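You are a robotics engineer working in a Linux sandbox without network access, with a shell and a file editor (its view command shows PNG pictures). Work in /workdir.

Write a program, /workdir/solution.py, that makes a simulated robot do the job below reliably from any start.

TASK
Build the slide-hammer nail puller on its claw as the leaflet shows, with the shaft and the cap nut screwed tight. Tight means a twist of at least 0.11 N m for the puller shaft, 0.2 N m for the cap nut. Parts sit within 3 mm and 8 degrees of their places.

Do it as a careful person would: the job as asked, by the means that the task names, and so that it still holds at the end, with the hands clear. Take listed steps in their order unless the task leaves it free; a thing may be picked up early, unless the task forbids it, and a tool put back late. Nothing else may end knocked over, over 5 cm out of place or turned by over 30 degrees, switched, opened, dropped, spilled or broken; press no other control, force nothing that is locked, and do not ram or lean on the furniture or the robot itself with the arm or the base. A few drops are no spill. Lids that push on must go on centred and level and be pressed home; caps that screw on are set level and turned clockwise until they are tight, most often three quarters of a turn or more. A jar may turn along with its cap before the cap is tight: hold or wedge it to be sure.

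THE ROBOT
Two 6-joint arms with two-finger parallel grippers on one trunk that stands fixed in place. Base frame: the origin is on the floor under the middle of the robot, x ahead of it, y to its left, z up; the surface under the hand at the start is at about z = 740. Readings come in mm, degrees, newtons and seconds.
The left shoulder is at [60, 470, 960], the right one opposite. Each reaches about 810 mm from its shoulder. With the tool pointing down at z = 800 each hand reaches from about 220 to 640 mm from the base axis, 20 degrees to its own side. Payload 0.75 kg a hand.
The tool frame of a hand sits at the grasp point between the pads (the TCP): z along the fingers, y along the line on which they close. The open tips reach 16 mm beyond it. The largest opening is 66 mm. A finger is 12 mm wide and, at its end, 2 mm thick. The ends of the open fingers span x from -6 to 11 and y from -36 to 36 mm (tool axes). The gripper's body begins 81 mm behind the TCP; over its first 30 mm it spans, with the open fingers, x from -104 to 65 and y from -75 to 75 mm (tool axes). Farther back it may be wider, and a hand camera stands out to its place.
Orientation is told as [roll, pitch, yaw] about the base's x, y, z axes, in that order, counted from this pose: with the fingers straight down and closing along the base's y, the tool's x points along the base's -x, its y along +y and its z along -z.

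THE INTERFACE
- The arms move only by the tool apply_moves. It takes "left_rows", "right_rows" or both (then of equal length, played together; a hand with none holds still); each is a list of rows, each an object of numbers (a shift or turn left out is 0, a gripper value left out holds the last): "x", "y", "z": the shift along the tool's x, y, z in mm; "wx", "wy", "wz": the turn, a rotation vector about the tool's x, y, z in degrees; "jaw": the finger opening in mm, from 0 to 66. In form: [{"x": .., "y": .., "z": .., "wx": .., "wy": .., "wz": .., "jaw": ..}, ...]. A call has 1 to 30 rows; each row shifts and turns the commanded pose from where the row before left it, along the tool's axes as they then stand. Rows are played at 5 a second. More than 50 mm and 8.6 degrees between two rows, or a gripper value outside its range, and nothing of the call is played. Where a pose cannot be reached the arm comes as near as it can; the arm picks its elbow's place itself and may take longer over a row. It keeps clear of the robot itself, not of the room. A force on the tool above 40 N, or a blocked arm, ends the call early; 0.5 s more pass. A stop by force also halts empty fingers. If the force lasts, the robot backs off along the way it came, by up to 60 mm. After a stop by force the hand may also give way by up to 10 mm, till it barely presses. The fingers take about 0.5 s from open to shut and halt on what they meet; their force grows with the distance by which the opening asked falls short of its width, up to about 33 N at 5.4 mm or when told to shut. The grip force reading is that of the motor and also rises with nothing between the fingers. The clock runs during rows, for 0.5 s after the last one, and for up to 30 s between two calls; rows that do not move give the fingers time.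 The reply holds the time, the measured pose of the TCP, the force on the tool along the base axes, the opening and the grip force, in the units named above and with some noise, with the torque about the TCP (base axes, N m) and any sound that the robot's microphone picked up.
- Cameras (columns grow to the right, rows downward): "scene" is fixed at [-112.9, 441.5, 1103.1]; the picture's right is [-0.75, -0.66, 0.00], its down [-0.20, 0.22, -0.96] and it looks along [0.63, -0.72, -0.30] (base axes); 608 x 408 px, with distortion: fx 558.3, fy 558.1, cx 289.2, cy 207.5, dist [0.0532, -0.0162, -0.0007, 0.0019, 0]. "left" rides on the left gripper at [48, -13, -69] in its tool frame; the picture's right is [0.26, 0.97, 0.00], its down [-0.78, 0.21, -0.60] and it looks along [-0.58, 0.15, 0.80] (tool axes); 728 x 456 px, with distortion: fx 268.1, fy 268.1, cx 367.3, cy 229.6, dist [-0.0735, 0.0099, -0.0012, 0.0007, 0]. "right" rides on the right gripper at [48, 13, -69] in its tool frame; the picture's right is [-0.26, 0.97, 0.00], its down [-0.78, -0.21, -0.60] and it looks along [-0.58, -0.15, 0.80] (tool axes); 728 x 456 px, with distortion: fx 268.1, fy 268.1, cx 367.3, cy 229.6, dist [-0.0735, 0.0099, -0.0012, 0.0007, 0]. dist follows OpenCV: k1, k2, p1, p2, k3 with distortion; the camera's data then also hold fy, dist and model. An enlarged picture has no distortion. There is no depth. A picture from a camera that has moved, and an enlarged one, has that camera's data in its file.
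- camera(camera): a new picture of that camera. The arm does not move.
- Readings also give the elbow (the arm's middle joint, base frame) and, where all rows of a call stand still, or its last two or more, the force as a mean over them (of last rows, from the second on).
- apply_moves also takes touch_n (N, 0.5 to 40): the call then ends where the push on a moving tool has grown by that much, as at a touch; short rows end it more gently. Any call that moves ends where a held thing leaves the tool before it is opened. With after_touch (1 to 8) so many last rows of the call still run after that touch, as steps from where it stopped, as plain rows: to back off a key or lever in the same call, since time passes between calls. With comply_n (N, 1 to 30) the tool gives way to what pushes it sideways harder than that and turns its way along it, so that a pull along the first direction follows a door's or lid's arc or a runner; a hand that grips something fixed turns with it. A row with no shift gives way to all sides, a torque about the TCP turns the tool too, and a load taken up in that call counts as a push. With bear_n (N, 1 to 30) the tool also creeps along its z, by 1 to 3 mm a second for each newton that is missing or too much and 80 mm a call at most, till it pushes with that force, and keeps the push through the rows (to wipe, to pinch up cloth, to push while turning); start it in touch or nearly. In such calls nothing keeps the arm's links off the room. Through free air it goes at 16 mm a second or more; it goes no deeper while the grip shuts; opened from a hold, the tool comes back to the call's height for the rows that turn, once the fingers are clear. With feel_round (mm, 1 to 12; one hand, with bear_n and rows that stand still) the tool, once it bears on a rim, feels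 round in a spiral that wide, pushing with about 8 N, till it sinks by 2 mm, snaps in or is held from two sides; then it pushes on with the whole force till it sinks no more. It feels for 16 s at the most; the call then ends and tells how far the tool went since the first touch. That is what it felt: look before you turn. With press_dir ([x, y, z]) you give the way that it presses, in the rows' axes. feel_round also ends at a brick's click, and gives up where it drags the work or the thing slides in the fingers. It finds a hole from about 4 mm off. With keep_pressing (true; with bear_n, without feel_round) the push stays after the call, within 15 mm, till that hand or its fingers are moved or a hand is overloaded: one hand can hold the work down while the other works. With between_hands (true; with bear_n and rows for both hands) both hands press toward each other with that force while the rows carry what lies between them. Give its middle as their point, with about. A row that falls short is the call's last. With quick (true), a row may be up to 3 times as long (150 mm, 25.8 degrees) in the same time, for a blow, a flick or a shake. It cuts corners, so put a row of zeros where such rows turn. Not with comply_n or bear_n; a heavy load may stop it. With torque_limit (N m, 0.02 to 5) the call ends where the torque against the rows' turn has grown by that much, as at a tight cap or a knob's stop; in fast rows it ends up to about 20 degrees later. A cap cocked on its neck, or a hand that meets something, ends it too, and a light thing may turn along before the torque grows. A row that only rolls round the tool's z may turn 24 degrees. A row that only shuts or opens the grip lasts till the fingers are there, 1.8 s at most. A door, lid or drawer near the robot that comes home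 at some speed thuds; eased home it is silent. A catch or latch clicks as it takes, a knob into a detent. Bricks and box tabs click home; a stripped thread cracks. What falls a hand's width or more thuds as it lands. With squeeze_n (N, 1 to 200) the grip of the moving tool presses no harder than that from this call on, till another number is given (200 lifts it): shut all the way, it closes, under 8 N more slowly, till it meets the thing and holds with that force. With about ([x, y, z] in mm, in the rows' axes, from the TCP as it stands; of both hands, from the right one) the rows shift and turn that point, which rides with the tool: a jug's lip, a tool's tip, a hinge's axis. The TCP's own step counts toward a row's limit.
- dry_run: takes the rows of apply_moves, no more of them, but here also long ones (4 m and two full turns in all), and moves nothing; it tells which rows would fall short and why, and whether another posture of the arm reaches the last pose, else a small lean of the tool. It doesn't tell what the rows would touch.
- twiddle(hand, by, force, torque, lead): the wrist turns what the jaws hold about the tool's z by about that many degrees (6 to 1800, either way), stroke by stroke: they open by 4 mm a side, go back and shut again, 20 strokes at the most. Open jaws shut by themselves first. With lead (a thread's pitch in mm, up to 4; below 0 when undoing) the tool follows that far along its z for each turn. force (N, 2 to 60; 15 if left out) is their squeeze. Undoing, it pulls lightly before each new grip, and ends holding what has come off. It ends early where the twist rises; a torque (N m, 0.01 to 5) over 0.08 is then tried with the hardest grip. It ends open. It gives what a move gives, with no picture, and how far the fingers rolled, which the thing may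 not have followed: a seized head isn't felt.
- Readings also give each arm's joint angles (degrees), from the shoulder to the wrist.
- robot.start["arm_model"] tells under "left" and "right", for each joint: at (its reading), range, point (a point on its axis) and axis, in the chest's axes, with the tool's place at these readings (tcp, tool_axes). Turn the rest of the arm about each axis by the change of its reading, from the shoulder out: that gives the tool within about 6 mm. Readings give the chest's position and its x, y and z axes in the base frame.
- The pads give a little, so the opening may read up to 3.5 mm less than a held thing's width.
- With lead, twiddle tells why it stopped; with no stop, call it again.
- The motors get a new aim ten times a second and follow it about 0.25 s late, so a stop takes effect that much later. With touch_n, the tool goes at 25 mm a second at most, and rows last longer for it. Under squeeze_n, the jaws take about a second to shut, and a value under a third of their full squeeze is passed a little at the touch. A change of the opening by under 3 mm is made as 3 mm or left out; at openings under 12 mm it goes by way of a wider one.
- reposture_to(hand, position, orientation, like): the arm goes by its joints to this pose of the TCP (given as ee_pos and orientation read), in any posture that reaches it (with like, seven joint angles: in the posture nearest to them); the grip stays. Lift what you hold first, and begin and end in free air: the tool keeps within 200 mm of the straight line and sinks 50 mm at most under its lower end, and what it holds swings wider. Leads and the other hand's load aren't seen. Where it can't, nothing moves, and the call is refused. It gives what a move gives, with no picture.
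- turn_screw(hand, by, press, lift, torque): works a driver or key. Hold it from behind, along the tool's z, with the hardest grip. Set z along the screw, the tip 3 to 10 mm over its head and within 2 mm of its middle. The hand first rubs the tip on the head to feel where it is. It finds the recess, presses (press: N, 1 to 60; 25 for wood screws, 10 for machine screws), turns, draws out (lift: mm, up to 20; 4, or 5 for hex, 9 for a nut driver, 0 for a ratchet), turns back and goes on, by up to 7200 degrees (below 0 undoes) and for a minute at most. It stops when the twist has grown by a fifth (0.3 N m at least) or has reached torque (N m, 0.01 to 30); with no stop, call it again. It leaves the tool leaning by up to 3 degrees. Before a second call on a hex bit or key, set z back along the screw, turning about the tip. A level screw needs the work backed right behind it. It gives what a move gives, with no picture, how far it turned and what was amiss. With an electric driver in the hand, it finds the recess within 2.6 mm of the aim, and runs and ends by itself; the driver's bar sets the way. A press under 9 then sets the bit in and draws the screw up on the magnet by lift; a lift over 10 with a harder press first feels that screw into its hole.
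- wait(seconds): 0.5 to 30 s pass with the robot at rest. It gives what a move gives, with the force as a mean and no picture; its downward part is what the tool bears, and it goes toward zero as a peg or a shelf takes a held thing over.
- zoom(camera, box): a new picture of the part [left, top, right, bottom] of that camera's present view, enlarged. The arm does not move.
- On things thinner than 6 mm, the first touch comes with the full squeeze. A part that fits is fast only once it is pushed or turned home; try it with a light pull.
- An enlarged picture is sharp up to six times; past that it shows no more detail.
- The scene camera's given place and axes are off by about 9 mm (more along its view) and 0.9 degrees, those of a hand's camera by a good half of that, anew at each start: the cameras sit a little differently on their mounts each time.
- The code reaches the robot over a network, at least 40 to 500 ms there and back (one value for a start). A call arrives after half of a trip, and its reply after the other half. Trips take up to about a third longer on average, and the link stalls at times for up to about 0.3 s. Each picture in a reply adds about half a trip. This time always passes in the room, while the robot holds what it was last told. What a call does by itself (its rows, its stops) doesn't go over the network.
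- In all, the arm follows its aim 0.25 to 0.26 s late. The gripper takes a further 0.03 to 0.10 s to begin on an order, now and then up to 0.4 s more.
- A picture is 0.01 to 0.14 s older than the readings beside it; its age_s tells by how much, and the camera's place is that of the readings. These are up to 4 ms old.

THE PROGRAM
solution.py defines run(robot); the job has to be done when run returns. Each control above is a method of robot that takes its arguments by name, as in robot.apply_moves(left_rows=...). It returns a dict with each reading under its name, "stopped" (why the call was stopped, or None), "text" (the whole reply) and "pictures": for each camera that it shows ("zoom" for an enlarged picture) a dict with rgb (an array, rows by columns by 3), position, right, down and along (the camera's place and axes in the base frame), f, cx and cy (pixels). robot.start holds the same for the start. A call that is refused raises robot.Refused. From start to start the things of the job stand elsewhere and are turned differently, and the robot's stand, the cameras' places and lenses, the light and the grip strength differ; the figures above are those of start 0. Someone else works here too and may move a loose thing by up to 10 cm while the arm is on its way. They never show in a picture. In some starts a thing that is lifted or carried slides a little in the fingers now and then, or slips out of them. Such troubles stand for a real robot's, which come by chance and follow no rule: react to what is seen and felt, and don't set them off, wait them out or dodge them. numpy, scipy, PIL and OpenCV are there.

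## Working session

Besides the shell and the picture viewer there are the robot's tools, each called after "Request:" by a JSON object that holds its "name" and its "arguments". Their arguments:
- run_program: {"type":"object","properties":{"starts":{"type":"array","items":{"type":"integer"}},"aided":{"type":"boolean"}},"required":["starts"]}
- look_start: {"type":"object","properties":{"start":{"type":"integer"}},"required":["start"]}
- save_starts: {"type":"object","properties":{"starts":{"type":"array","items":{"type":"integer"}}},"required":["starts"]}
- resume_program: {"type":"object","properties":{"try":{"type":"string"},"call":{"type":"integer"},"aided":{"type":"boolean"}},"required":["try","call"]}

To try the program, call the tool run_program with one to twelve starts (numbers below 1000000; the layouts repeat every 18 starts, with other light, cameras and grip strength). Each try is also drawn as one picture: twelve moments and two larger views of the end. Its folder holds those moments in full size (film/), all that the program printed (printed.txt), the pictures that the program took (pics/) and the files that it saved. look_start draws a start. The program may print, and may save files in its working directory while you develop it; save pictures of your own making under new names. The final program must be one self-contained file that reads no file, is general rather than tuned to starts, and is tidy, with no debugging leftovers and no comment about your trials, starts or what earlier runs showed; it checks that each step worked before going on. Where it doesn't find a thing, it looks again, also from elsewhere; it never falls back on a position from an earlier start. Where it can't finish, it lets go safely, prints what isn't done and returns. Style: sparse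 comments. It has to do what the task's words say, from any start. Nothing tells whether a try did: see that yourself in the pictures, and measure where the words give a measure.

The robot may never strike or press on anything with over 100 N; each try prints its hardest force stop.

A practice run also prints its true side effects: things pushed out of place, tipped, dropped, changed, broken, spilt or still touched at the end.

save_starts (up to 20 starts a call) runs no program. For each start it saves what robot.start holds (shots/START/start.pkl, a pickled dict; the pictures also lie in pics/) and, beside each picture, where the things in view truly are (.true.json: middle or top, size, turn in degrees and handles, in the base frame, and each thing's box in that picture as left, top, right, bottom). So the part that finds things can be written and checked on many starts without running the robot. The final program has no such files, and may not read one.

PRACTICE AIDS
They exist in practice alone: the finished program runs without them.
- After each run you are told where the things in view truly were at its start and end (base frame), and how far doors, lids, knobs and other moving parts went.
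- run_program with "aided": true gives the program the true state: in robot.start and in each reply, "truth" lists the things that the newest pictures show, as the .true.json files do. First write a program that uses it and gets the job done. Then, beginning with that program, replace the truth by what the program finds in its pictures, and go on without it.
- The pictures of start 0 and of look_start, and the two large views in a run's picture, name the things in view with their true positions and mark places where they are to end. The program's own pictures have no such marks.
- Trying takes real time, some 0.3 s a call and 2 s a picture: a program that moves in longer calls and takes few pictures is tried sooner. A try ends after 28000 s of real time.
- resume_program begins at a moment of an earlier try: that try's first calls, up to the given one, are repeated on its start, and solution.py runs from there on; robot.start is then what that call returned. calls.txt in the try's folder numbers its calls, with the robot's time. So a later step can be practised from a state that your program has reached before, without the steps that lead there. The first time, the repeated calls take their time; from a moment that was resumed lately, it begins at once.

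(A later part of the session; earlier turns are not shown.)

```bash
cd /workdir; sed -n 1,330p p/8job.py
```

```text
# ---------------------------------------------------------------- the job

SURVEY = [(260, 350, 1010, 60, 50, 60), (500, 310, 1000, 50, 40, -60), (500, 340, 1020, 100, 50, 60),
          (510, 140, 990, 30, 20, 0), (410, 30, 990, -30, 40, -60), (280, 60, 980, 30, -10, 0),
          (400, 80, 990, 10, 10, 0), (290, 20, 990, 10, 50, 60), (420, 300, 990, 0, 5, 0),
          (270, 300, 990, 0, -10, 0), (270, 310, 1030, 20, 40, -60)]
PAD = np.array([3.7, 0, 7])
AROUND = np.arange(0., 360, 8)


def across(azimuth, shunned, weight=50):
    """A cost that is low across the azimuth, and high along the shunned one."""
    return lambda az: weight * (np.cos((az - azimuth) * DEG) ** 2 + 4 * (np.cos((az - shunned) * DEG) > 0.55))


class Job:
    def __init__(self, robot):
        self.arms = [Arm(robot, 'left'), Arm(robot, 'right')]
        self.parts, self.built = kit(), []
        self.shaft, self.cap = self.parts[0], self.parts[-1]
        self.stud, self.rest = Part('stud', 20, 12, profile=STUD), Part('rest', 30, 112)
        self.stud.steps = [(10, -20, 0), (4, 0, 12)]
        self.room = None

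    # ------------------------------------------------------------ finding things

    def photograph(self):
        for arm in self.arms:
            arm.follow(paced(joint_line(arm.goal, HOME)), 66)
        views = []
        for arm in self.arms:
            own = []
            for x, y, z, azimuth, tilt, roll in SURVEY:
                q = arm.solve(np.array([x, y * arm.side, z]), tool(-azimuth * arm.side, tilt, -roll * arm.side))
                if arm.follow(paced(joint_line(arm.goal, q)), hold=2):
                    raise Trouble('an arm met something over the bench')
                own.append(View(arm.robot.camera(camera=arm.name)['pictures'][arm.name]))
                own[-1].q = arm.q
                arm.note_mount(own[-1])
            arm.follow(paced(joint_line(arm.goal, HOME)))
            arm.free = mask_fingers(own)
            for view in own:
                view.free = arm.free
                views.append(arm.adopt(view, view.q))
        return views

    def survey(self, views):
        features = calibrate(self.arms, views)
        found = find_upright(self.parts[1:], views, rise=4)
        box = find_plate(views)
        if len(found) < 5 or box is None:
            raise Trouble('the claw or the parts were not found')
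        level_bench(self.arms, views, np.array([origin for _, origin in found]))
        for part, origin in find_upright(self.parts[1:], views, rise=0):
            part.origin = origin
        box = find_plate(views)
        guess = np.r_[box[0], CLAW_TOP]
        self.stud.origin, _, share = fit(STUD, best_views(views, guess), guess, shift=(9, 9, 1))
        heights = carve(views, features)
        open_bench = cv2.resize(1. * (ndimage.maximum_filter(heights, 11) < TABLE + 60), GRID.shape[1::-1])
        lying = find_lying(self.shaft, views, (TABLE + 20, TABLE + 8), open_bench)
        if share < 0.35 or not lying or lying[0][0] < 0.3:
            raise Trouble('the stud or the shaft was not found')
        _, self.shaft.origin, self.shaft.axis = lying[0]
        if self.shaft.origin[2] > TABLE + 14:
            self.rest.origin, self.rest.axis = self.shaft.at(31) - 8 * UP, self.shaft.axis
        cells = level(TABLE + 6, 3)
        for thing in self.parts + [self.rest]:
            if thing.origin is not None:
                heights[thing.gap(cells) < 16 + 0.3 * thing.height * thing.upright()] = TABLE
        plate = np.all(abs((cells[..., :2] - box[0]) @ rot(2, box[2] * DEG)[:2, :2]) < np.array(box[1]) / 2 + 10, -1)
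        heights[plate] = np.minimum(heights[plate], TABLE + 18)
        self.room = Room(self.arms, heights, self.parts + [self.stud, self.rest])

    def confirm(self, arm, part):
        """Looks at the part from close above it and returns how far it is from where it was thought to be."""
        if part.upright():
            views = [arm.zoom(part.middle(), part.radius + 14)]
            origin, axis, share = fit(part.profile, views, part.origin, part.axis, (6, 6, 0.5), hidden=arm.hides)
        else:
            views = [arm.picture()]
            like = likeness(laid_out(views, part.middle()[2] + 2)[0], part.colour)
            share, middle, angle = match_lying(part, like, part.middle()[:2], heading(part.axis) * DEG, (3, 6, 2))
            axis = rot(2, angle)[:, 0]
            origin = np.r_[middle, part.middle()[2]] - axis * part.height / 2
        shot('confirm', arm, part, views, origin, axis, share)  #dbg
        if share < (0.4 if part.upright() else 0.15):
            part.origin = None
            raise Trouble(f'the {part.name} is no longer where it was')
        part.origin, part.axis = origin, axis

    def search(self, part, near):
        """Looks for a lost part, first round the given point and then over all the bench."""
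        places = [near] + [np.r_[self.stud.origin[:2] + shift, TABLE] for shift in ((-80, -170), (80, -120), (80, 150), (-120, 120))]
        for place in places:
            arm = min(self.arms, key=lambda a: norm(a.shoulder - place))
            self.room.travel(self.room.other(arm), HOME)
            views, middle = [], heading(place - arm.shoulder)
            for azimuth in middle + np.array([-70, 0, 70]):
                self.room.look(arm, np.r_[place[:2], TABLE], lambda az: abs(wrap((az - azimuth) * DEG)) / DEG, 48, jaw=66)
                views.append(arm.picture())
                views[-1].free = arm.free
            shot('search', arm, part, views, place, UP, 0)  #dbg
            if self.identify(part, views):
                return
        raise Trouble(f'the {part.name} is nowhere to be seen')

    def identify(self, part, views):
        if part is not self.shaft:
            taken = [(p.middle(), p.radius + part.radius - 6) for p in self.parts + [self.stud] if p.origin is not None and p.upright()]
            for _, origin in find_upright([part], views, avoid=taken, rise=0):
                part.origin, part.axis = origin, UP
        return part.origin is not None

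    # ------------------------------------------------------------ planning

    def seat(self, part):
        """Where the part belongs, counted along the shaft."""
        wide = part.bore > 5
        below = self.parts[1:self.parts.index(part)]
        return (HEX if wide else SHOULDER) + sum(p.height for p in below if (p.bore > 5) == wide)

    def opening(self, part):
        return 2 * part.radius + 20

    def spare(self):
        return {**dict.fromkeys(self.built + [self.stud], 99), self.shaft: 5}

    def grip_way(self, arm, part, tilt, origin, axis, berth=0):
        """The best way down to a part that lies there, with the fingers at this tilt to its axis."""
        upright = abs(axis[2]) > 0.7
        pad = np.array([3.7, 0, 11 if part.height < 15 or origin[2] < TABLE + 10 and not upright else 8])
        lowest = 1.5 + 5 * np.sin(tilt * DEG) + (16 - pad[2]) * np.cos(tilt * DEG)
        along = 82 if part is self.shaft else max(0.53 * part.height, lowest * upright)
        hover = 27 + (part.height - along if upright else 12 + part.radius)
        hold = tool(0, tilt) if upright else frame(axis) @ tool(-90, tilt)
        way = Way(arm, pad, hold, origin + along * axis, UP, [0, 27, hover + 1], [0, 12, 12] if upright else [0, 6, 6])
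        way.along, way.grasp = along, (pad - along * tool(0, tilt)[2], tool(0, tilt))
        spare = {self.shaft: -berth, part: 99, self.room.other(arm): 99, self.rest: 99 * (part is self.shaft)}
        return way.plan(self.room, AROUND if upright else np.zeros(1), self.opening(part), spare)

    def mount_way(self, arm, part, spot, hold, spare=()):
        """The best way down over the stud or the shaft for a part that is held like this."""
        post = self.stud if part is self.shaft else self.shaft
        top = post.height
        if part.bore > 5:
            marks, swings = [self.seat(part), SHOULDER - 6, SHOULDER + 20, top - 4, top + 32], [0, 0, 11, 11, 26]
        else:
            marks, swings = [min(self.seat(part), top - 8), top - 4, top + 32], [0, 0, 15]
        way = Way(arm, spot, hold, post.origin, post.axis, marks, swings)
        sight = heading(post.origin - self.room.other(arm).shoulder)
        spare = {**self.spare(), **dict.fromkeys(spare, 99)}
        return way.plan(self.room, AROUND, self.opening(part), spare, across(sight, sight, 10))

    def tilts(self, part):
        if part is self.shaft:
            return 75, 62
        return (50,) if part.bore > 5 else (48, 38, 26)

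    def direct_grip(self, part, origin, axis, berth=0):
        """The best grip from which the same hand can also mount the part, or None."""
        options = []
        for arm, tilt in itertools.product(self.arms, self.tilts(part)):
            way = self.grip_way(arm, part, tilt, origin, axis, berth)
            if way.score > -np.inf:
                score = way.score + self.mount_way(arm, part, *way.grasp, [part, self.room.other(arm)]).score
                options.append((score - norm(self.stud.origin - arm.shoulder) / 30, way))
        score, way = max(options, key=lambda option: option[0], default=(-np.inf, None))
        return way if score > -np.inf else None

    def handy(self, part, place):
        """Whether the part could be taken from there with room to spare once its turn has come."""
        earlier = [(p, p.origin, p.axis) for p in self.parts[:self.parts.index(part)]]
        for p, _, _ in earlier:
            p.origin, p.axis = self.stud.origin if p is self.shaft else None, UP
        way = self.direct_grip(part, place, UP, berth=10)
        for p, origin, axis in earlier:
            p.origin, p.axis = origin, axis
        return way is not None

    def free_places(self):
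        X = level(TABLE + 12, 12).reshape(-1, 3)
        worker = min(self.arms, key=lambda a: norm(self.stud.origin - a.shoulder))
        X = X[(X[:, 0] > self.stud.origin[0] - 180) & (norm(X - self.stud.origin, axis=1) < 300)]
        gap = self.room.gap(X)
        order = np.argsort(norm(X - worker.shoulder, axis=1) / 15 + abs(X[:, 1]) / 15 - np.minimum(gap, 75))
        return X[order][gap[order] > 38] - 12 * UP

    def relay_ways(self, part):
        """A grip, and a way to a free place from which the part can be taken for mounting."""
        tilts = (10, 20, 30, 40, 48, 55) if part.upright() else (48,)
        grips = [(self.grip_way(arm, part, tilt, part.origin, part.axis), tilt) for arm in self.arms for tilt in tilts]
        grips = sorted((g for g in grips if g[0].score > -np.inf), key=lambda g: -g[0].score)
        for place in self.free_places()[:30] if grips else ():
            downs = ((way, self.grip_way(way.arm, part, tilt, place, UP)) for way, tilt in grips)
            pair = next((pair for pair in downs if pair[1].score > -np.inf), None)
            if pair and self.handy(part, place):
                return pair
        raise Trouble(f'no hand can get at the {part.name}')

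    # ------------------------------------------------------------ handling

    def make_room(self, arm, point):
        other = self.room.other(arm)
        p = other.pose()[0]
        if norm((p - point)[:2]) < 230 or norm((p - self.stud.origin)[:2]) < 110 or p[2] < TABLE + 220:
            self.room.travel(other, HOME)

    def come_down(self, way):
        way.go(14, 15, 0.9, 0.8)
        way.go(3.5, 3.5, 0.6, 0.4)
        way.go(0)
        if way.reached()[2] > 1.3:
            way.go(-min(way.reached()[2], 4))

    def pick(self, way, part):
        arm = way.arm
        self.make_room(arm, way.base)
        way.begin(self.room, self.opening(part))
        self.confirm(arm, part)
        way.base = part.at(way.along)
        self.come_down(way)
        width = arm.grip(0, squeeze_n=12 if part.name == 'rubber buffer' else 200)
        if not -6 < width - (12 if part is self.shaft else 2 * part.radius) < 2:
            arm.grip(self.opening(part))
            way.go(way.marks[-1], 60, 0)
            part.origin = None
            raise Trouble(f'the fingers missed the {part.name}')
        arm.take(part, part.origin, part.axis, centred=True)
        note('picked', arm, part)  #dbg
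        way.go(way.marks[-1] + 10, 80, 0)

    def put_down(self, way, part):
        arm = way.arm
        way.spot, way.hold, way.base = part.spot, part.hold, np.r_[way.base[:2], TABLE]
        way.begin(self.room)
        self.come_down(way)
        way.go(way.height - 2)
        part.origin, part.axis, arm.load = np.r_[arm.held()[0][:2], TABLE], UP, None
        arm.grip(self.opening(part))
        way.go(way.marks[-1], 80, 0)
        self.confirm(arm, part)

    def relay(self, part):
        way, down = self.relay_ways(part)
        self.pick(way, part)
        self.make_room(way.arm, down.base)
        self.put_down(down, part)

    def fetch(self, part):
        """Takes the part up in a grip fit for mounting; moves it to a better place first if need be."""
        if self.direct_grip(part, part.origin, part.axis) is None:
            self.relay(part)
        way = self.direct_grip(part, part.origin, part.axis, berth=10) or self.direct_grip(part, part.origin, part.axis)
        if way is None:
            raise Trouble(f'no hand can get at the {part.name}')
        self.pick(way, part)
        return way.arm

    def align(self, way, part):
        """Measures the held part against the tip that it goes on. Returns by how much the aim changed."""
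        arm, other = way.arm, self.room.other(way.arm)
        post = self.stud if part is self.shaft else self.shaft
        tip, facing = post.at(post.height), arm.facing()
        first = self.room.look(other, tip, across(facing, facing), 10)
        middle, reach = tip + (4 + min(part.height, 70) / 2) * UP, 24 + min(part.height, 70) / 2
        views = [other.zoom(middle, reach)]
        if part is self.shaft:
            self.room.look(other, tip, across(first, facing), 10)
            views.append(other.zoom(middle, reach))
            profile = STUD
        else:
            views.append(arm.zoom(middle, reach))
            bare = max(self.seat(part), post.height - 45)
            profile = [(4, bare)] + [corner for corner in ROD if corner[1] > bare]
        before = way.reached()
        foot, _, seen = fit(profile, views, post.origin, post.axis, (5, 5, 2), hidden=arm.hides)
        origin, axis, share = fit(part.profile, views, *arm.held(), (5, 5, 5), (3, 3) if part is self.shaft else (8, 8), arm.hides)
        shot('align', arm, part, views, origin, axis, share, (profile, foot, post.axis, seen, post.origin))  #dbg
        if min(seen, share) < 0.25:
            raise Trouble(f'the {part.name} is not seen over the {post.name}')
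        if post is self.stud:
            post.origin = foot
        else:
            tip = foot + post.axis * post.height
            post.axis = unit(tip - post.origin)
            post.origin = tip - post.axis * post.height
        arm.take(part, origin, axis)
        way.spot, way.hold, way.base, way.axis = part.spot, part.hold, post.origin, post.axis
        return norm(way.reached() - before)

    def thread(self, way, part):
        """Brings the held part's bore down over the tip of the stud or the shaft."""
        top = way.marks[-1] - 32
        for _ in range(5):
            way.go(top + 32, 30, 0)
            way.go(top + 17, 15, 0.9, 0.8)
            way.go(top + 10, 3.5, 0.6, 0.5)
            if self.align(way, part) > 2.5:
                continue
            way.go(top + 3, 3.5, 0.6, 0.3)
            if part.bore:
                if way.go(max(top - 11, self.seat(part)), 3.5, 0.5, give=4.5):
                    return
            else:
                depth = 7 if part is self.shaft else 3
                way.go(top - depth - 3, 3, 0.5, give=4.5)
                note('threaded', way.arm, part)  #dbg
                if way.reached() @ way.axis < top - depth + 3:
                    return
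        raise Trouble(f'the {part.name} does not go on')

    def slide_down(self, way, part):
        seat = self.seat(part)
        if part.bore > 5:
            for attempt in range(7):
                way.go(SHOULDER + 20, 15, 0.3, 0.3, give=9)
                way.go(SHOULDER + 4, 4, 0.5, 0.3)
                if way.go(SHOULDER - 10, 3.5, 0.4, give=4.5):
                    break
                way.base = self.shaft.origin + rot(2, 2.4 * attempt)[:, 0] * (1 + 0.15 * attempt)
            else:
                raise Trouble(f'the {part.name} catches on the shoulder of the shaft')
        if way.height > seat + 12:
            way.go(seat + 9, 12, 0, 0.2, give=9)
        way.go(seat - 2, 4, 0, give=6)
        if way.reached() @ way.axis > seat + 1.5:
            way.go(way.height - 3, 4, 0)
```

```bash
cd /workdir; sed -n 331,700p p/8job.py
```

```text
        note('down', way.arm, part)  #dbg
        if way.reached() @ way.axis > seat + 4:
            raise Trouble(f'the {part.name} sticks on the shaft')

    def let_go(self, arm, part):
        arm.load = None
        arm.grip(self.opening(part), squeeze_n=200)
        arm.slide(12 * UP - 55 * rot(2, arm.facing() * DEG)[:, 0])

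    def height_on_shaft(self, arm, part, expected, span=3):
        """Where the part is seen along the shaft, or None."""
        guess = self.shaft.at(expected)
        views = [arm.zoom(guess + part.height / 2 * UP, 14 + span + max(part.radius, part.height / 2))]
        origin, axis, share = fit(part.profile, views, guess, self.shaft.axis, (2.5, 2.5, span), hidden=arm.hides)
        shot('seated', arm, part, views, origin, axis, share)  #dbg
        return (origin - self.shaft.origin) @ self.shaft.axis if share > 0.35 else None

    # ------------------------------------------------------------ screwing

    def start_thread(self, way, part):
        """Turns the part back as far as the arm can go, then clockwise into its thread. Returns the turn."""
        now = way.azimuth + np.interp(way.height, way.marks, way.swings)
        run = way.stroke(self.room, way.height, self.opening(part), self.spare(), now)
        way.orbit(now, run[0], way.height)
        way.orbit(run[0], run[-1], way.height, 0.5)
        note('started', way.arm, part)  #dbg
        way.arm.load = None
        way.arm.grip(self.opening(part))
        way.orbit(run[-1], now, way.height + 2)
        self.let_go(way.arm, part)
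        return run[0] - run[-1]

    def reach_for(self, arm, part, point, tilts):
        """Puts the open fingers round a point of the mounted part, in the posture that gives the longest stroke."""
        options = []
        for tilt, bend in itertools.product(tilts, (1, -1)):
            way = Way(arm, PAD, tool(0, tilt), point, self.shaft.axis, [0], [0])
            way.bend = bend
            options.append((way, way.stroke(self.room, 0, self.opening(part), {**self.spare(), part: 99 if part is self.cap else 5})))
        way, run = max(options, key=lambda option: len(option[1]))
        if len(run) < 4:
            raise Trouble(f'there is no room to turn the {part.name}')
        middle = run[len(run) // 2]
        way.offset = 12 * UP - 55 * rot(2, middle * DEG)[:, 0]
        self.room.travel(arm, way.joints(0, middle), self.opening(part))
        arm.slide(-way.offset)
        way.offset = np.zeros(3)
        say('reach', part.name, way.bend, round(heading(way.hold[[2, 0], 2] * [-1, 1])), run[0], run[-1], way.reached())  #dbg
        way.orbit(middle, run[0])
        return way, run

    def leave(self, way, azimuth, run, part):
        way.arm.grip(self.opening(part))
        way.orbit(azimuth, run[len(run) // 2])
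        self.let_go(way.arm, part)

    def spin(self, arm, part, point, tilts, degrees, sink):
        """Turns the mounted part clockwise, stroke by stroke, while it sinks by up to so much."""
        way, run = self.reach_for(arm, part, point, tilts)
        sweep = run[0] - run[-1]
        for count in range(int(np.ceil(degrees / (sweep - 4)))):
            if count:
                arm.grip(self.opening(part))
                way.orbit(run[-1], run[0])
            miss = way.reached()
            way.offset = way.offset - 0.5 * miss[2] * UP
            width = arm.grip(0)
            if abs(width - (11.5 if part is self.shaft else 27)) > 4:
                self.leave(way, run[0], run, part)
                raise Trouble(f'the fingers missed the {part.name}')
            step = min(sweep / 360 * PITCH, sink)
            way.orbit(run[0], run[-1], 0, step)
            way.base, sink = way.base - step * UP, sink - step
            note(f'stroke {count} {miss} {way.reached()} {width}', arm, part)  #dbg
        self.leave(way, run[-1], run, part)

    def tighten_shaft(self, arm):
        """Turns the hexagon till it stays behind and forces the shut fingers apart."""
        way, run = self.reach_for(arm, self.shaft, self.shaft.at(HEX / 2 + 2), (50, 54, 58))
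        for _ in range(20):
            way.offset = way.offset - 0.6 * way.reached()[2] * UP
            narrowest = arm.grip(0)
            for start, end in zip(run, run[1:]):
                way.orbit(start, end)
                narrowest = min(narrowest, arm.get('opening'))
                note(f'hex {way.reached()}', arm, self.shaft)  #dbg
                if narrowest > 14 and arm.get('opening') > narrowest + 0.8:
                    return self.leave(way, end, run, self.shaft)
            arm.grip(self.opening(self.shaft))
            way.orbit(run[-1], run[0])
        self.leave(way, run[0], run, self.shaft)
        raise Trouble('the shaft does not get tight')

    # ------------------------------------------------------------ the steps

    def mount(self, part):
        arm = self.fetch(part)
        way = self.mount_way(arm, part, part.spot, part.hold)
        if way.score == -np.inf:
            self.room.travel(self.room.other(arm), HOME)
            way = self.mount_way(arm, part, part.spot, part.hold)
        if way.score == -np.inf:
            raise Trouble(f'the {part.name} cannot be brought to its place')
        say('mount', part.name, arm.name, way.azimuth, way.swings, way.bend, round(way.score, 1))  #dbg
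        way.begin(self.room)
        self.thread(way, part)
        if part is self.shaft:
            self.room.travel(self.room.other(arm), HOME)
            part.origin, part.axis = self.stud.origin, UP
            turned = self.start_thread(way, part)
            self.spin(arm, part, part.at(100), (55, 65, 75, 85), 1520 - turned, 5)
            self.tighten_shaft(arm)
        elif part is self.cap:
            self.room.travel(self.room.other(arm), HOME)
            part.origin, part.axis = self.shaft.at(228), self.shaft.axis
            self.built.append(part)
            turned = self.start_thread(way, part)
            self.spin(arm, part, part.at(9), (48, 54, 60, 90), 2500 - turned, 7)
            say('cap at', self.height_on_shaft(arm, part, self.seat(part) + 2, 5))
        else:
            self.slide_down(way, part)
            self.let_go(arm, part)
            height = self.height_on_shaft(arm, part, self.seat(part))
            say('seated', part.name, height, self.seat(part))
            part.origin, part.axis = self.shaft.at(self.seat(part)), self.shaft.axis
        self.built.append(part)

    def run(self):
        self.survey(self.photograph())
        for part in self.parts[1:]:
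            if part.origin is not None and not self.handy(part, part.origin):
                try:
                    self.relay(part)
                except Trouble as trouble:
                    say('TROUBLE', part.name, trouble)
                    if any(arm.load for arm in self.arms):
                        return
        for part in self.parts:
            for attempt in range(3):
                near = part.middle() if part.origin is not None else self.stud.origin
                try:
                    if part.origin is None:
                        self.search(part, near)
                    near = part.middle()
                    self.mount(part)
                    break
                except Trouble as trouble:
                    say('TROUBLE', part.name, trouble)
                    for arm in self.arms:
                        if isinstance(trouble, Dropped) and arm.load:
                            arm.load, near = None, arm.pose()[0]
                    if any(arm.load for arm in self.arms) or part.origin is not None:
                        return
                    self.search(part, near)
        for arm in self.arms:
            self.room.travel(arm, HOME)


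def run(robot):
    Job(robot).run()
```

```bash
cd /workdir; cat p/4cal.py p/5fit.py
```

```text
# ---------------------------------------------------------------- calibration

def mask_fingers(views):
    """Marks what the open fingers leave free: they are dark in most of a hand's pictures."""
    grey = np.median([cv2.cvtColor(v.rgb, cv2.COLOR_RGB2GRAY) for v in views], 0)
    dark = ndimage.binary_opening(grey < 0.55 * np.median(grey[:len(grey) // 4]), iterations=2)
    return (~ndimage.binary_dilation(ndimage.binary_closing(np.pad(dark, 9, 'edge'), iterations=8)[9:-9, 9:-9],
                                     iterations=6)).astype(np.uint8)


def feature_tracks(views):
    """Picture number, point number and undistorted place of features seen three times or more."""
    sift = cv2.SIFT_create(1800, contrastThreshold=0.01, enable_precise_upscale=True)
    places, looks = [], []
    for v in views:
        keys, look = sift.detectAndCompute(cv2.cvtColor(v.rgb, cv2.COLOR_RGB2GRAY), v.free)
        places.append(v.undistort([k.pt for k in keys]))
        looks.append(np.sqrt(look / look.sum(1, keepdims=True)))
    first = np.cumsum([0] + [len(p) for p in places])
    links = []
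    for i, j in itertools.combinations(range(len(views)), 2):
        like = looks[i] @ looks[j].T
        a, b = np.arange(len(like)), like.argmax(1)
        best, mutual = like[a, b], like.argmax(0)[b] == a
        like[a, b] = 0
        good = mutual & (1 - best < 0.6 * (1 - like.max(1)))
        a, b = a[good], b[good]
        if len(a) < 20:
            continue
        E, kept = cv2.findEssentialMat(places[i][a], places[j][b], np.eye(3), cv2.RANSAC, 0.999, 0.003)
        if E is None or E.shape != (3, 3) or kept.sum() < 18:
            continue
        if min(norm(rotvec(R @ views[i].R.T @ views[j].R)) for R in cv2.decomposeEssentialMat(E)[:2]) < 14 * DEG:
            links.append(np.c_[a + first[i], b + first[j]][kept[:, 0] > 0])
    if not links:
        raise Trouble('the pictures of the bench do not match')
    links = np.concatenate(links).T
    point = connected_components(sparse.coo_matrix((np.ones(links.shape[1]), links), (first[-1],) * 2), False)[1]
    view = np.repeat(np.arange(len(views)), np.diff(first))
    count = np.bincount(point)
    distinct = np.bincount(np.unique(np.c_[point, view], axis=0)[:, 0])
    good = ((count >= 3) & (count == distinct))[point]
    return view[good], np.unique(point[good], return_inverse=True)[1], np.concatenate(places)[good]


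def blocks(values, columns, width):
    """A sparse matrix with one small block in each block row."""
    n, rows, cols = values.shape
    return sparse.bsr_matrix((values, columns, np.arange(n + 1)), (n * rows, width * cols)).tocsr()


def calibrate(arms, views):
    """Bundle adjustment of both arms' joint zeros, shoulder poses and camera mounts. Returns the features' places."""
    view, point, seen = feature_tracks(views)
    n, m = len(views), point.max() + 1
    spread = np.r_[np.tile(np.repeat([1, 2.5, 1.5, .3, 5, .7], 3), 2), np.tile(np.repeat([.25, .04], 3), n)]
    x = np.r_[arms[0].errors, arms[1].errors, np.zeros(6 * n)]

    def cameras(x):
        errors = dict(zip(arms, x[:36].reshape(2, 18)))
        P, R = map(np.array, zip(*(v.arm.camera(v.q, errors[v.arm]) for v in views)))
        slip = x[36:].reshape(n, 6)
        return P + slip[:, :3], turn(slip[:, 3:] * DEG) @ R

    def per_point(values):
        total = np.zeros((m,) + values.shape[1:])
        np.add.at(total, point, values)
        return total

    P, R = cameras(x)
    moved = (cameras(x + 0.01 * step) for step in np.eye(len(x))[:36])
    basis = np.c_[np.array([np.c_[p - P, rotvec(r @ inv(R)) / DEG].ravel() / 0.01 for p, r in moved]).T, np.eye(6 * n)]
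    rays = unit(np.einsum('nij,nj->ni', R[view], np.c_[seen, np.ones(len(seen))]))
    across = np.eye(3) - rays[:, :, None] * rays[:, None]
    X = np.linalg.solve(per_point(across) + 1e-6 * np.eye(3), per_point(across @ P[view, :, None]))[..., 0]
    sound = (np.linalg.eigvalsh(per_point(across))[:, 0] > 0.03)[point]
    for step in range(28):
        arm = X[point] - P[view]
        Y = np.einsum('nji,nj->ni', R[view], arm)
        sound &= (per_point(1. * (Y[:, 2] < 60)) == 0)[point]
        Y[:, 2] = np.maximum(Y[:, 2], 60)
        miss = (Y[:, :2] / Y[:, 2:] - seen) * views[0].focal
        weight = sound / np.hypot(1, norm(miss, axis=1) / max(0.5, 20 * 0.75 ** step)) / 0.4
        J = np.concatenate([np.broadcast_to(np.eye(2), (len(Y), 2, 2)), -Y[:, :2, None] / Y[:, 2:, None]], 2)
        J = J @ inv(R[view]) * (weight * views[0].focal[0] / Y[:, 2])[:, None, None]
        A, B = blocks(np.concatenate([-J, np.cross(J, arm[:, None]) * DEG], 2), view, n), blocks(J, point, m)
        V = blocks(np.linalg.inv(per_point(inv(J) @ J) + 1e-4 * np.eye(3)), np.arange(m), m)
        W, e = A.T @ B, (miss * weight[:, None]).ravel()
        S, g = (A.T @ A - W @ V @ W.T).toarray(), A.T @ e - W @ (V @ (B.T @ e))
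        dx = -np.linalg.solve(basis.T @ S @ basis + np.diag(spread ** -2), basis.T @ g + x / spread ** 2)
        X -= (V @ (B.T @ e + W.T @ (basis @ dx))).reshape(m, 3)
        x += dx
        P, R = cameras(x)
    arms[0].errors, arms[1].errors = x[:18], x[18:36]
    for v, p, r in zip(views, P, R):
        v.p, v.R = p, r
    support = np.bincount(view, sound & (norm(miss, axis=1) < 1), n)
    say('calibration', support.astype(int), np.median(norm(miss, axis=1)).round(2), 'slip', x[36:].reshape(n, 6).std(0), '\n', x[:18], '\n', x[18:36])  #dbg
    if any(sum(s > 25 for s, v in zip(support, views) if v.arm is a) < 7 for a in arms):
        raise Trouble('the arms could not be calibrated')
    return X[per_point(1. * (sound & (norm(miss, axis=1) < 1))) >= 3]


def level_bench(arms, views, feet):
    """Shifts and tilts the calibrated frame so that the feet of the standing parts lie on the bench."""
    middle = feet.mean(0)

    def misfit(u):
        return np.r_[(feet[:, 2] - TABLE + u[0] + np.cross(np.r_[u[1:], 0] * DEG, feet - middle)[:, 2]) / 0.5, u[1:] / 0.5]
    u = least_squares(misfit, np.zeros(3), loss='soft_l1').x
    tilt = turn(np.r_[u[1:], 0] * DEG)
    say('level', u, misfit(u) * .5)  #dbg

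    def moved(X):
        return (X - middle) @ tilt.T + middle + u[0] * UP
    for arm in arms:
        arm.errors[6:9] = moved(arm.shoulder + arm.errors[6:9]) - arm.shoulder
        arm.errors[9:12] = rotvec(tilt @ turn(arm.errors[9:12] * DEG)) / DEG
    for v in views:
        v.p, v.R = moved(v.p), tilt @ v.R


# ---------------------------------------------------------------- fitting turned shapes to edges

def outline(profile, eye):
    """Points, tangents and weights of the edges that an eye sees; all in the shape's own axes."""
    profile = np.array(profile, float)
    step = np.diff(profile, axis=0)
    normal = unit(np.c_[step[:, 1], -step[:, 0]])
    X, T, weight = [], [], []
    for k, (r, z) in enumerate(profile[1:-1]):
        count = int(np.clip(2.4 * r, 16, 40))
        angle = (np.arange(count) + 0.5) * 2 * np.pi / count + k
        out = np.c_[np.cos(angle), np.sin(angle), 0 * angle]
        rim = r * out + z * UP
        facing = sum(1 * (np.sum((n[0] * out + n[1] * UP) * (eye - rim), 1) > 0) for n in normal[k:k + 2])
        hollow = normal[k] @ step[k + 1] > 0
        X.append(rim)
        T.append(np.cross(UP, out))
        weight.append(np.array([0, 0 if hollow else 1, 0.4])[facing])
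    for (r, z), (dr, dz) in zip(profile, step):
        if dz > 2 and norm(eye[:2]) > r + 10:
            t = np.linspace(0, 1, int(np.clip(dz / 1.5, 4, 24)) + 2)[1:-1, None]
            for side in (-1, 1):
                angle = np.arctan2(eye[1], eye[0]) + side * np.arccos(r / norm(eye[:2]))
                out = np.array([np.cos(angle), np.sin(angle), 0])
                X.append((r + dr * t) * out + (z + dz * t) * UP)
                T.append(0 * t + unit(dr * out + dz * UP))
                weight.append(np.full(len(t), 1.5))
    X, T, weight = map(np.concatenate, (X, T, weight))
    return X[weight > 0], T[weight > 0], weight[weight > 0]


def fit(profile, views, origin, axis=UP, shift=(4, 4, 4), lean=(0, 0), hidden=None):
    """Searches the pose in which a turned shape lies best on the pictures' edges.

    Returns its origin, its axis and the share of its outline that was found.
    """
    origin, own = np.array(origin, float), frame(axis)
    span = np.r_[shift, np.multiply(lean, DEG)] + 1e-6
    pivot = np.mean(np.array(profile)[:, 1]) * UP
    rng = np.random.default_rng(0)

    def posed(u):
        R = own @ turn(np.r_[(u * span)[3:], 0])
        return origin + own @ ((u * span)[:3] + pivot) - R @ pivot, R

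    def scores(u, trials, blur):
        p, R = posed(u)
        total, weights = np.zeros(len(trials)), 1e-9
        for v in views:
            X, T, weight = outline(profile, (v.p - p) @ R)
            uv = v.project(p + X @ R.T)
            keep = v.shows(uv) & ~(hidden(v, p + X @ R.T) if hidden else np.zeros(len(X), bool))
            if keep.any():
                X, T, weight, uv = X[keep], T[keep], weight[keep], uv[keep]
                J = [(v.project(a + X @ A.T) - uv) * 20 for a, A in map(posed, u + 0.05 * np.eye(5))]
                t = unit(v.project(p + (X + 0.05 * T) @ R.T) - uv)
                field = v.edges(blur * v.focal[0] / norm(p + R @ pivot - v.p))
                z = v.sample(uv.astype(np.float32) + np.tensordot(np.float32(trials - u), np.float32(J), 1), field)
                contrast = np.sqrt(np.maximum(z[..., 0] * (t[:, 1] ** 2 - t[:, 0] ** 2) - z[..., 1] * 2 * t.prod(1), 0))
                total += contrast / (contrast + 18) @ weight
                weights += weight.sum()
        return total / weights

    best = np.zeros(5)
    trials = rng.uniform(-1, 1, (6000 // max(1, len(views) // 2), 5))
    coarse = max(0.4, 0.14 * np.median(shift))
    for blur in np.maximum(coarse * np.array([1, 1, .6, .4, .25, .1, .1]), 0.2):
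        value = scores(best, trials, blur) - 0.006 * np.sum(trials ** 2, 1)
        elite = trials[np.argsort(-value)[:25]]
        best = elite[0]
        trials = elite[rng.integers(0, 10, 900)] + rng.normal(size=(900, 5)) * (0.5 * elite.std(0) + 0.01)
        trials = np.r_[elite, np.clip(trials, -1.2, 1.2)]
    best = elite[:12].mean(0)
    p, R = posed(best)
    return p, R[:, 2], scores(best, best[None], 0.25)[0]
```

```bash
cd /workdir; cat p/6bench.py; cat tools/off.py tools/mock.py tools/mk.sh
```

```text
# ---------------------------------------------------------------- the parts and the bench

class Part:
    """A turned part. Its origin is the middle of its lower face; colour is counted from the bench's wood."""

    def __init__(self, name, width, height, bore=0, colour=(0, 0, 0), profile=None):
        self.name, self.radius, self.height, self.bore, self.colour = name, width / 2, height, bore / 2, np.array(colour)
        r, b = self.radius, self.bore
        self.profile = profile or [(b, 2), (b, 1), (b + 1, 0), (r - .8, 0), (r, .8), (r, height - .8), (r - .8, height),
                                   (b + 1, height), (b, height - 1), (b, height - 2)]
        self.steps = [(r, 0, height)]
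        self.origin, self.axis = None, UP
        self.spot = self.hold = None  # while held: its origin in the tool's axes, and those axes in its own

    def at(self, height):
        return self.origin + self.axis * height

    def middle(self):
        return self.at(self.height / 2)

    def upright(self):
        return abs(self.axis[2]) > 0.7

    def shell(self):
        """Points on the held part, in the tool's axes."""
        around = rot(2, np.arange(8) * np.pi / 4)[..., 0]
        points = [r * around + z * UP for r, a, b in self.steps for z in np.linspace(a, b, 2 + int(b - a) // 40)]
        return self.spot + np.concatenate(points) @ self.hold

    def distance(self, along, across):
        """From the surface, negative inside, for points given in the part's own axes."""
        gaps = [(across - r, abs(along - (a + b) / 2) - (b - a) / 2) for r, a, b in self.steps]
        return np.min([np.where((u > 0) & (v > 0), np.hypot(u, v), np.maximum(u, v)) for u, v in gaps], 0)

    def gap(self, X):
        along = (X - self.origin) @ self.axis
        return self.distance(along, np.sqrt(np.maximum(np.sum((X - self.origin) ** 2, -1) - along ** 2, 0)))


ROD = [(6, 23), (6, 145), (4, 145), (4, 220), (3.8, 220), (3.8, 230), (3, 231), (0, 231)]
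STUD = [(10, -10), (10, 0), (3.8, 0), (3.8, 11), (3, 12), (0, 12)]
HEX, SHOULDER, CLAW_TOP, PITCH = 22., 145., TABLE + 30, 1.25


def kit():
    """The parts in the leaflet's order."""
    ferrule, grip = (26, 9, 9, (-.26, .09, -.69)), (28, 19, 9, (-.45, .19, .04))
    shaft = Part('puller shaft', 18, 231, 0, (0, -.12, .2), [(0, 0), (9.2, 0), (9.2, HEX), (6, HEX)] + ROD[1:])
    shaft.steps = [(9.2, 0, HEX), (6, 0, SHOULDER), (4, 0, shaft.height)]
    return [shaft,
            Part('anvil ring', 30, 9, 13, (.25, -.13, .21)),
            Part('rubber buffer', 26, 10, 13, (-.82, -.12, .23)),
            Part('sliding weight', 38, 58, 13, (-.18, .66, .18)),
            Part('stop collar', 34, 12, 9, (-.17, -.5, .62)),
            Part('brass ferrule', *ferrule), Part('leather grip', *grip),
            Part('white spacer', 28, 8, 9, (.54, -.16, .24)),
            Part('leather grip', *grip), Part('brass ferrule', *ferrule),
            Part('cap nut', 28, 20, 0, (-.44, -.14, .28), [(0, 0), (13, 0), (14, 1), (14, 16), (10.75, 20), (0, 20)])]


CELL = 2.
GRID = np.dstack(np.meshgrid(np.arange(120, 800, CELL), np.arange(-600, 600, CELL), indexing='ij'))


def level(z, step=1):
    xy = GRID[::step, ::step]
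    return np.dstack([xy, np.full(xy.shape[:2], z)])


def tint(view):
    """Brightness, redness and blueness per pixel, counted from those of the bench's wood."""
    c = np.log(cv2.GaussianBlur(view.rgb.astype(np.float32), (0, 0), 0.7) + 8)
    c = np.dstack([c.mean(2), c[..., 0] - c[..., 1], c[..., 2] - c[..., 1]])
    uv = view.project(level(TABLE, 3))
    bench = view.sample(uv[view.shows(uv)], c)
    warm = bench[(bench[:, 1] > 0) & (bench[:, 1] < 0.5) & (bench[:, 2] < -0.12)]
    return c - (np.median(warm, 0) if len(warm) > 20 else 0)


def laid_out(views, z):
    """The pictures' tints, laid out on the level z; NaN where a picture does not show it."""
    X, layers = level(z), []
    for v in views:
        if not hasattr(v, 'tint'):
            v.tint = tint(v).astype(np.float32)
        uv = v.project(X)
        good = v.shows(uv) & (unit(v.p - X)[..., 2] > 0.5)
        layers.append(np.where(good[..., None], v.sample(uv, v.tint), np.nan))
    return np.array(layers)


def top_view(views, z):
    layers = np.sort(laid_out(views, z), 0)
    count = np.isfinite(layers).sum(0, keepdims=True)
    return sum(np.take_along_axis(layers, k, 0)[0] for k in (np.maximum(count - 1, 0) // 2, count // 2)) / 2


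def likeness(image, colour):
    spread = np.r_[0.45, 0.06 + 0.25 * abs(colour[1:])]
    return np.nan_to_num(np.exp(-0.5 * np.sum(((image - colour) / spread) ** 2, -1))).astype(np.float32)


def peaks(score, count, floor):
    found = np.argwhere((score == ndimage.maximum_filter(score, 11)) & (score > floor))
    return [tuple(at) for at in found[np.argsort(-score[tuple(found.T)])[:count]]]


def best_views(views, point, count=5):
    seeing = [v for v in views if v.shows(v.project(point + 14 * np.r_[np.eye(3), -np.eye(3)])).all()]
    return sorted(seeing, key=lambda v: norm(v.p - point) / v.focal[0] / max(unit(v.p - point)[2], 0.1) ** 0.5)[:count]


def find_upright(parts, views, floor=0.5, avoid=(), rise=1):
    """Places of standing parts by colour and outline: a list of (part, origin)."""
    d = norm(np.dstack(np.mgrid[-14:15, -14:15]) * CELL, axis=2)
    images, spots = {}, []
    for part in {p.name: p for p in parts}.values():
        z = 10 * round(part.height / 10)
        if z not in images:
            images[z] = top_view(views, TABLE + z)
        face, around = (d > part.bore + 1) & (d < part.radius - 1), (d > part.radius + 3) & (d < part.radius + 11)
        score = cv2.filter2D(likeness(images[z], part.colour), -1, face / face.sum() - around / around.sum())
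        for at in peaks(score, 4, 0.12):
            guess = np.r_[GRID[at], TABLE]
            seeing = best_views(views, guess + part.height * UP)
            if seeing and all(norm(guess[:2] - p[:2]) > gap for p, gap in avoid):
                origin, _, share = fit(part.profile, seeing, guess, shift=(6, 6, rise))
                if share > floor:
                    spots.append((part.name, origin, share + 0.15 * score[at]))
    say('spots', [(n[:7], o[:2].round().tolist(), round(float(s), 2)) for n, o, s in spots])  #dbg
    places = [next(i for i, other in enumerate(spots) if norm(other[1] - spot[1]) < 15) for spot in spots]
    worth, which = np.zeros((len(parts), len(spots))), {}
    for (name, origin, value), place in zip(spots, places):
        for i, part in enumerate(parts):
            if part.name == name and value > worth[i, place]:
                worth[i, place], which[i, place] = value, origin
    return [(parts[i], which[i, j]) for i, j in zip(*linear_sum_assignment(-worth)) if worth[i, j] > 0]


def match_lying(part, like, middle, angle, span):
    """Shifts and turns the silhouette of a lying part to where it covers its colour best."""
    along, across = np.mgrid[-6.5:part.height + 7:1 + part.height // 100, -part.radius - 6:part.radius + 6.1]
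    gap = part.distance(along, abs(across))
    flat = np.c_[along[gap < 6] - part.height / 2, across[gap < 6]]
    inside = np.clip(0.5 - gap[gap < 6], 0, 1)
    weight = inside / inside.sum() - (1 - inside) / (1 - inside).sum()
    rng = np.random.default_rng(0)
    for scale in 0.6 ** np.arange(6):
        trials = np.r_[np.zeros((1, 3)), rng.uniform(-1, 1, (200, 3)) * span * scale]
        middles, angles = middle + trials[:, :2] @ rot(2, -angle)[:2, :2], angle + trials[:, 2] * DEG
        cells = (middles[:, None] + flat @ rot(2, -angles)[:, :2, :2] - GRID[0, 0]) / CELL
        score = ndimage.map_coordinates(like, np.moveaxis(cells, 2, 0), order=1) @ weight
        middle, angle = middles[score.argmax()], angles[score.argmax()]
    return score.max(), middle, angle


def find_lying(part, views, heights, free=1):
    """Poses of a part on its side with its axis at one of the heights, as (score, origin, axis), best first."""
    offsets = np.dstack(np.mgrid[-60:61, -60:61]) * CELL
    width = 5 if part.height > 100 else part.radius - 3
    options = []
    for z in heights:
        layers, angles, score = laid_out(views, z), np.arange(0, 180, 6) * DEG, []
        like = likeness(layers, part.colour).sum(0) / np.maximum(np.isfinite(layers[..., 0]).sum(0), min(3, len(views)))
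        for angle in angles:
            along, across = np.moveaxis(offsets @ rot(2, angle)[:2, :2], 2, 0)
            bars = [1. * ((abs(along) < part.height / 2) & (abs(across - c) < width)) for c in (0, 2 * width + 8, -2 * width - 8)]
            middle, one, other = (cv2.filter2D(like, -1, bar / bar.sum()) for bar in bars)
            score.append(middle - np.maximum(one, other))
        for at in peaks(np.max(score, 0) * free, 2, 0.1):
            for back in (0, np.pi):
                span = 4 + part.height / 12, 4, min(25, 900 / part.height)
                value, middle, angle = match_lying(part, like, GRID[at], angles[np.argmax(score, 0)[at]] + back, span)
                axis = rot(2, angle)[:, 0]
                options.append((value, np.r_[middle, z] - axis * part.height / 2, axis))
    say('lying', [(round(float(s), 2), o.round().tolist(), round(heading(a))) for s, o, a in options])  #dbg
    return sorted(options, key=lambda option: -option[0])


def find_plate(views):
    """Middle and corners of the blue plate that holds the claw."""
    blue = ndimage.binary_fill_holes(ndimage.binary_opening(top_view(views, TABLE + 8)[..., 2] > 0.16, iterations=2))
    labels, count = ndimage.label(blue)
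    boxes = [cv2.minAreaRect(GRID[labels == k + 1].astype(np.float32)) for k in range(count)]
    box = min(boxes, key=lambda b: norm(np.sort(b[1]) - [90, 110]), default=None)
    if box is None or norm(np.sort(box[1]) - [90, 110]) > 25:
        return None
    return box


def carve(views, features):
    """Heights, on every third grid line, of all that no picture sees the bench's wood through."""
    heights = np.full(level(0, 3).shape[:2], TABLE)
    woods = [cv2.erode(v.free * ((norm(v.tint[..., 1:], axis=2) < 0.11) & (v.tint[..., 0] > -0.65)), np.ones((2, 2)))
             for v in views]
    for z in TABLE + np.arange(4, 190, 10):
        solid = sum(v.sample(v.project(level(z, 3)), wood) for v, wood in zip(views, woods)) == 0
        heights[solid & (heights >= z - 15)] = z + 6
    near_edge = np.argmax((heights == TABLE).mean(1) > 0.4)
    heights[:near_edge + 3] = TABLE
    tall, count = ndimage.label(heights > TABLE + 185)
    owner = ndimage.map_coordinates(tall, ((features[:, :2] - GRID[0, 0]) / (3 * CELL)).T, order=0, mode='nearest')
    for k in range(1, count + 1):
        heights[tall == k] = TABLE + 290
        X = features[(owner == k) & (features[:, 2] > TABLE + 15)]
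        if len(X) > 40:  # a printed board that leans is drawn in by the plane of its features
            middle = np.median(X, 0)
            plane = least_squares(lambda u: (X - middle) @ [u[0], u[1], -1] + u[2], np.zeros(3), loss='soft_l1')
            if np.mean(abs(plane.fun) < 6) > 0.7:
                board = (GRID[::3, ::3][tall == k] - middle[:2]) @ plane.x[:2] + plane.x[2] + middle[2]
                heights[tall == k] = np.clip(board + 15, TABLE + 15, TABLE + 290)
    return heights
import glob,json,time,sys,pickle
exec(''.join(open(f).read() for f in sorted(glob.glob('/workdir/p/[0-9]*.py'))+['/workdir/p/dev.py']))
say=print
def truth(k):
    T={}
    for f in glob.glob(f'/workdir/shots/{k%18}/pics/*.true.json'):
        d=json.load(open(f))
        for t in (d if isinstance(d,list) else d.get('things',d)): T[(t['name'],tuple(t.get('centre',t.get('middle'))))]=1
    return [(n,np.array(c)) for n,c in sorted(T)]
class Rb: pass
def load(k,cal=True):
    f=sorted(glob.glob(f'/workdir/runs/*_start{k}/survey.pkl'))[-1]; start,out=pickle.load(open(f,'rb')); rb=Rb(); rb.start=start
    arms=[Arm(rb,h) for h in('left','right')]; A={a.name:a for a in arms}; views=[]
    for h,r,pic in out: A[h].reply=r; A[h].note_mount(View(pic))
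    for h,r,pic in out: A[h].reply=r; views.append(A[h].adopt(View(pic)))
    for a in arms: a.free=mask_fingers([v for v in views if v.arm is a])
    for v in views: v.free=v.arm.free
    c=f'/tmp/cal{k}.pkl'
    if cal=='new' or not glob.glob(c):
        X=calibrate(arms,views); pickle.dump(([a.errors for a in arms],[(v.p,v.R) for v in views],X),open(c,'wb'))
    E,PR,arms[0].X=pickle.load(open(c,'rb'))
    for a,e in zip(arms,E): a.errors=e
    for v,(p,R) in zip(views,PR): v.p,v.R=p,R
    return arms,views
def save(ims,f='/tmp/a.png',W=1500):
    x=y=h=0;pos=[]; ims=[np.clip(i if i.ndim==3 else np.dstack([i]*3),0,255).astype(np.uint8) for i in ims]
    for i in ims:
        if x+i.shape[1]>W: x=0;y+=h;h=0
        pos.append((x,y));x+=i.shape[1]+3;h=max(h,i.shape[0]+3)
    M=np.zeros((y+h,max(p[0]+i.shape[1] for p,i in zip(pos,ims)),3),np.uint8)
    for (x,y),i in zip(pos,ims): M[y:y+i.shape[0],x:x+i.shape[1]]=i
    cv2.imwrite(f,M[...,::-1])
ALL=[0,1,3,5,7,9,11,13,15,16]

def draw(v,items,reach=None,px=360,at=None):
    im=v.rgb; x0=y0=0; sc=1
    if reach:
        c=v.project(at); d=reach*v.focal[0]/norm(at-v.p); sc=px/(2*d); x0,y0=c-d
        im=cv2.warpAffine(im,np.array([[sc,0,-x0*sc],[0,sc,-y0*sc]]),(px,px),flags=cv2.INTER_CUBIC)
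    im=np.ascontiguousarray((255*(im/255.)**.7).astype(np.uint8))
    for (prof,o,a),col in zip(items,[(0,255,0),(255,0,255),(0,200,255)]):
        R=frame(a); X,T,w=outline(prof,(v.p-o)@R)
        for u in (v.project(o+X@R.T)-[x0,y0])*sc: cv2.circle(im,(int(u[0]*16),int(u[1]*16)),12,col,-1,cv2.LINE_AA,4)
    return im
exec(open('/workdir/tools/off.py').read())
import copy
class Mock:
    def __init__(s,start): s.start=start; s.t=0
def follow(self,path,jaw=None,hold=1,**o):
    path=np.array(path); assert np.isfinite(path).all(); rb=self.robot
    rb.t+=0.2*(len(path)+hold)+0.8; self.goal=self.q=path[-1].copy()
    if jaw is not None:
        self.jaw=jaw; P=rb.part; rb.hexn=0
        self.reply[self.name+'_opening']=jaw or ((16.7 if self.pose()[0][2]<800 and P in [j.shaft] and P.upright() else 12) if P is j.shaft else 2*P.radius-1)
    elif self.jaw==0 and 16<self.reply[self.name+'_opening']<18: self.reply[self.name+'_opening']+=.3
    self.reply['time']=rb.t
Arm.follow=follow; Arm.resync0=Arm.resync
def note(*a): pass
def shot(*a): pass
def say(*a):
    if a[0]=='ROUTE': print(' R',round(a[2]),a[3].round(),a[4:],end=';')
    if a[0] in ('mount','reach','TROUBLE'): print(' ',*[round(float(w),1) if isinstance(w,float) else w for w in a][:7],end=';')
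def confirm(s,arm,part): print(' |',part.name[:5],arm.name[0],round(np.arccos(-arm.pose()[1][2,2])/DEG),end='')
Job.confirm=confirm; Arm.zoom=lambda *a:None; Job.height_on_shaft=lambda s,a,p,e,sp=3:e
m0=Job.pick
def pick(s,w,p): s.arms[0].robot.part=p; m0(s,w,p)
Job.pick=pick; fit0=fit; cal0=calibrate
for k in map(int,sys.argv[1:]):
    arms,views=load(k); rb=Mock(arms[0].robot.start); j=Job(rb); j.arms=arms; fit=fit0; calibrate=lambda *a:arms[0].X
    for a in arms: a.robot=rb; a.reply=dict(a.reply); a.goal=a.q=HOME.copy()
    t=time.time(); j.survey(views); print('\nSTART',k,'survey',round(time.time()-t),j.stud.origin); t=time.time()
    pickle.dump(j.room.heights,open(f'/tmp/h{k}.pkl','wb'))
    fit=lambda prof,v,o,a,*r,**kw:(o,a,.7); j.survey=lambda v:0; j.photograph=lambda:0
    j.run(); print('\n robot',round(rb.t),'cpu',round(time.time()-t))
(python tools/mock.py 0 1 3 5 7 > /tmp/m1 2>&1 & python tools/mock.py 9 11 13 15 16 > /tmp/m2 2>&1; wait); cat /tmp/m1 /tmp/m2 | sed -E 's/mount [a-z]+ [a-z]+ [a-z]+ ([0-9.]+) \[[-0-9. ]*\] -?1 [0-9.]+;/@\1/g; s/\[[-0. ]*\]//g; s/  */ /g; s/\.[0-9]?//g; s/reach [a-z]+ [a-z]+/re/g; s/ ([lr]) /\1/g' | tr -d '\n' | sed 's/START/\n/g' | cut -c1-700
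```

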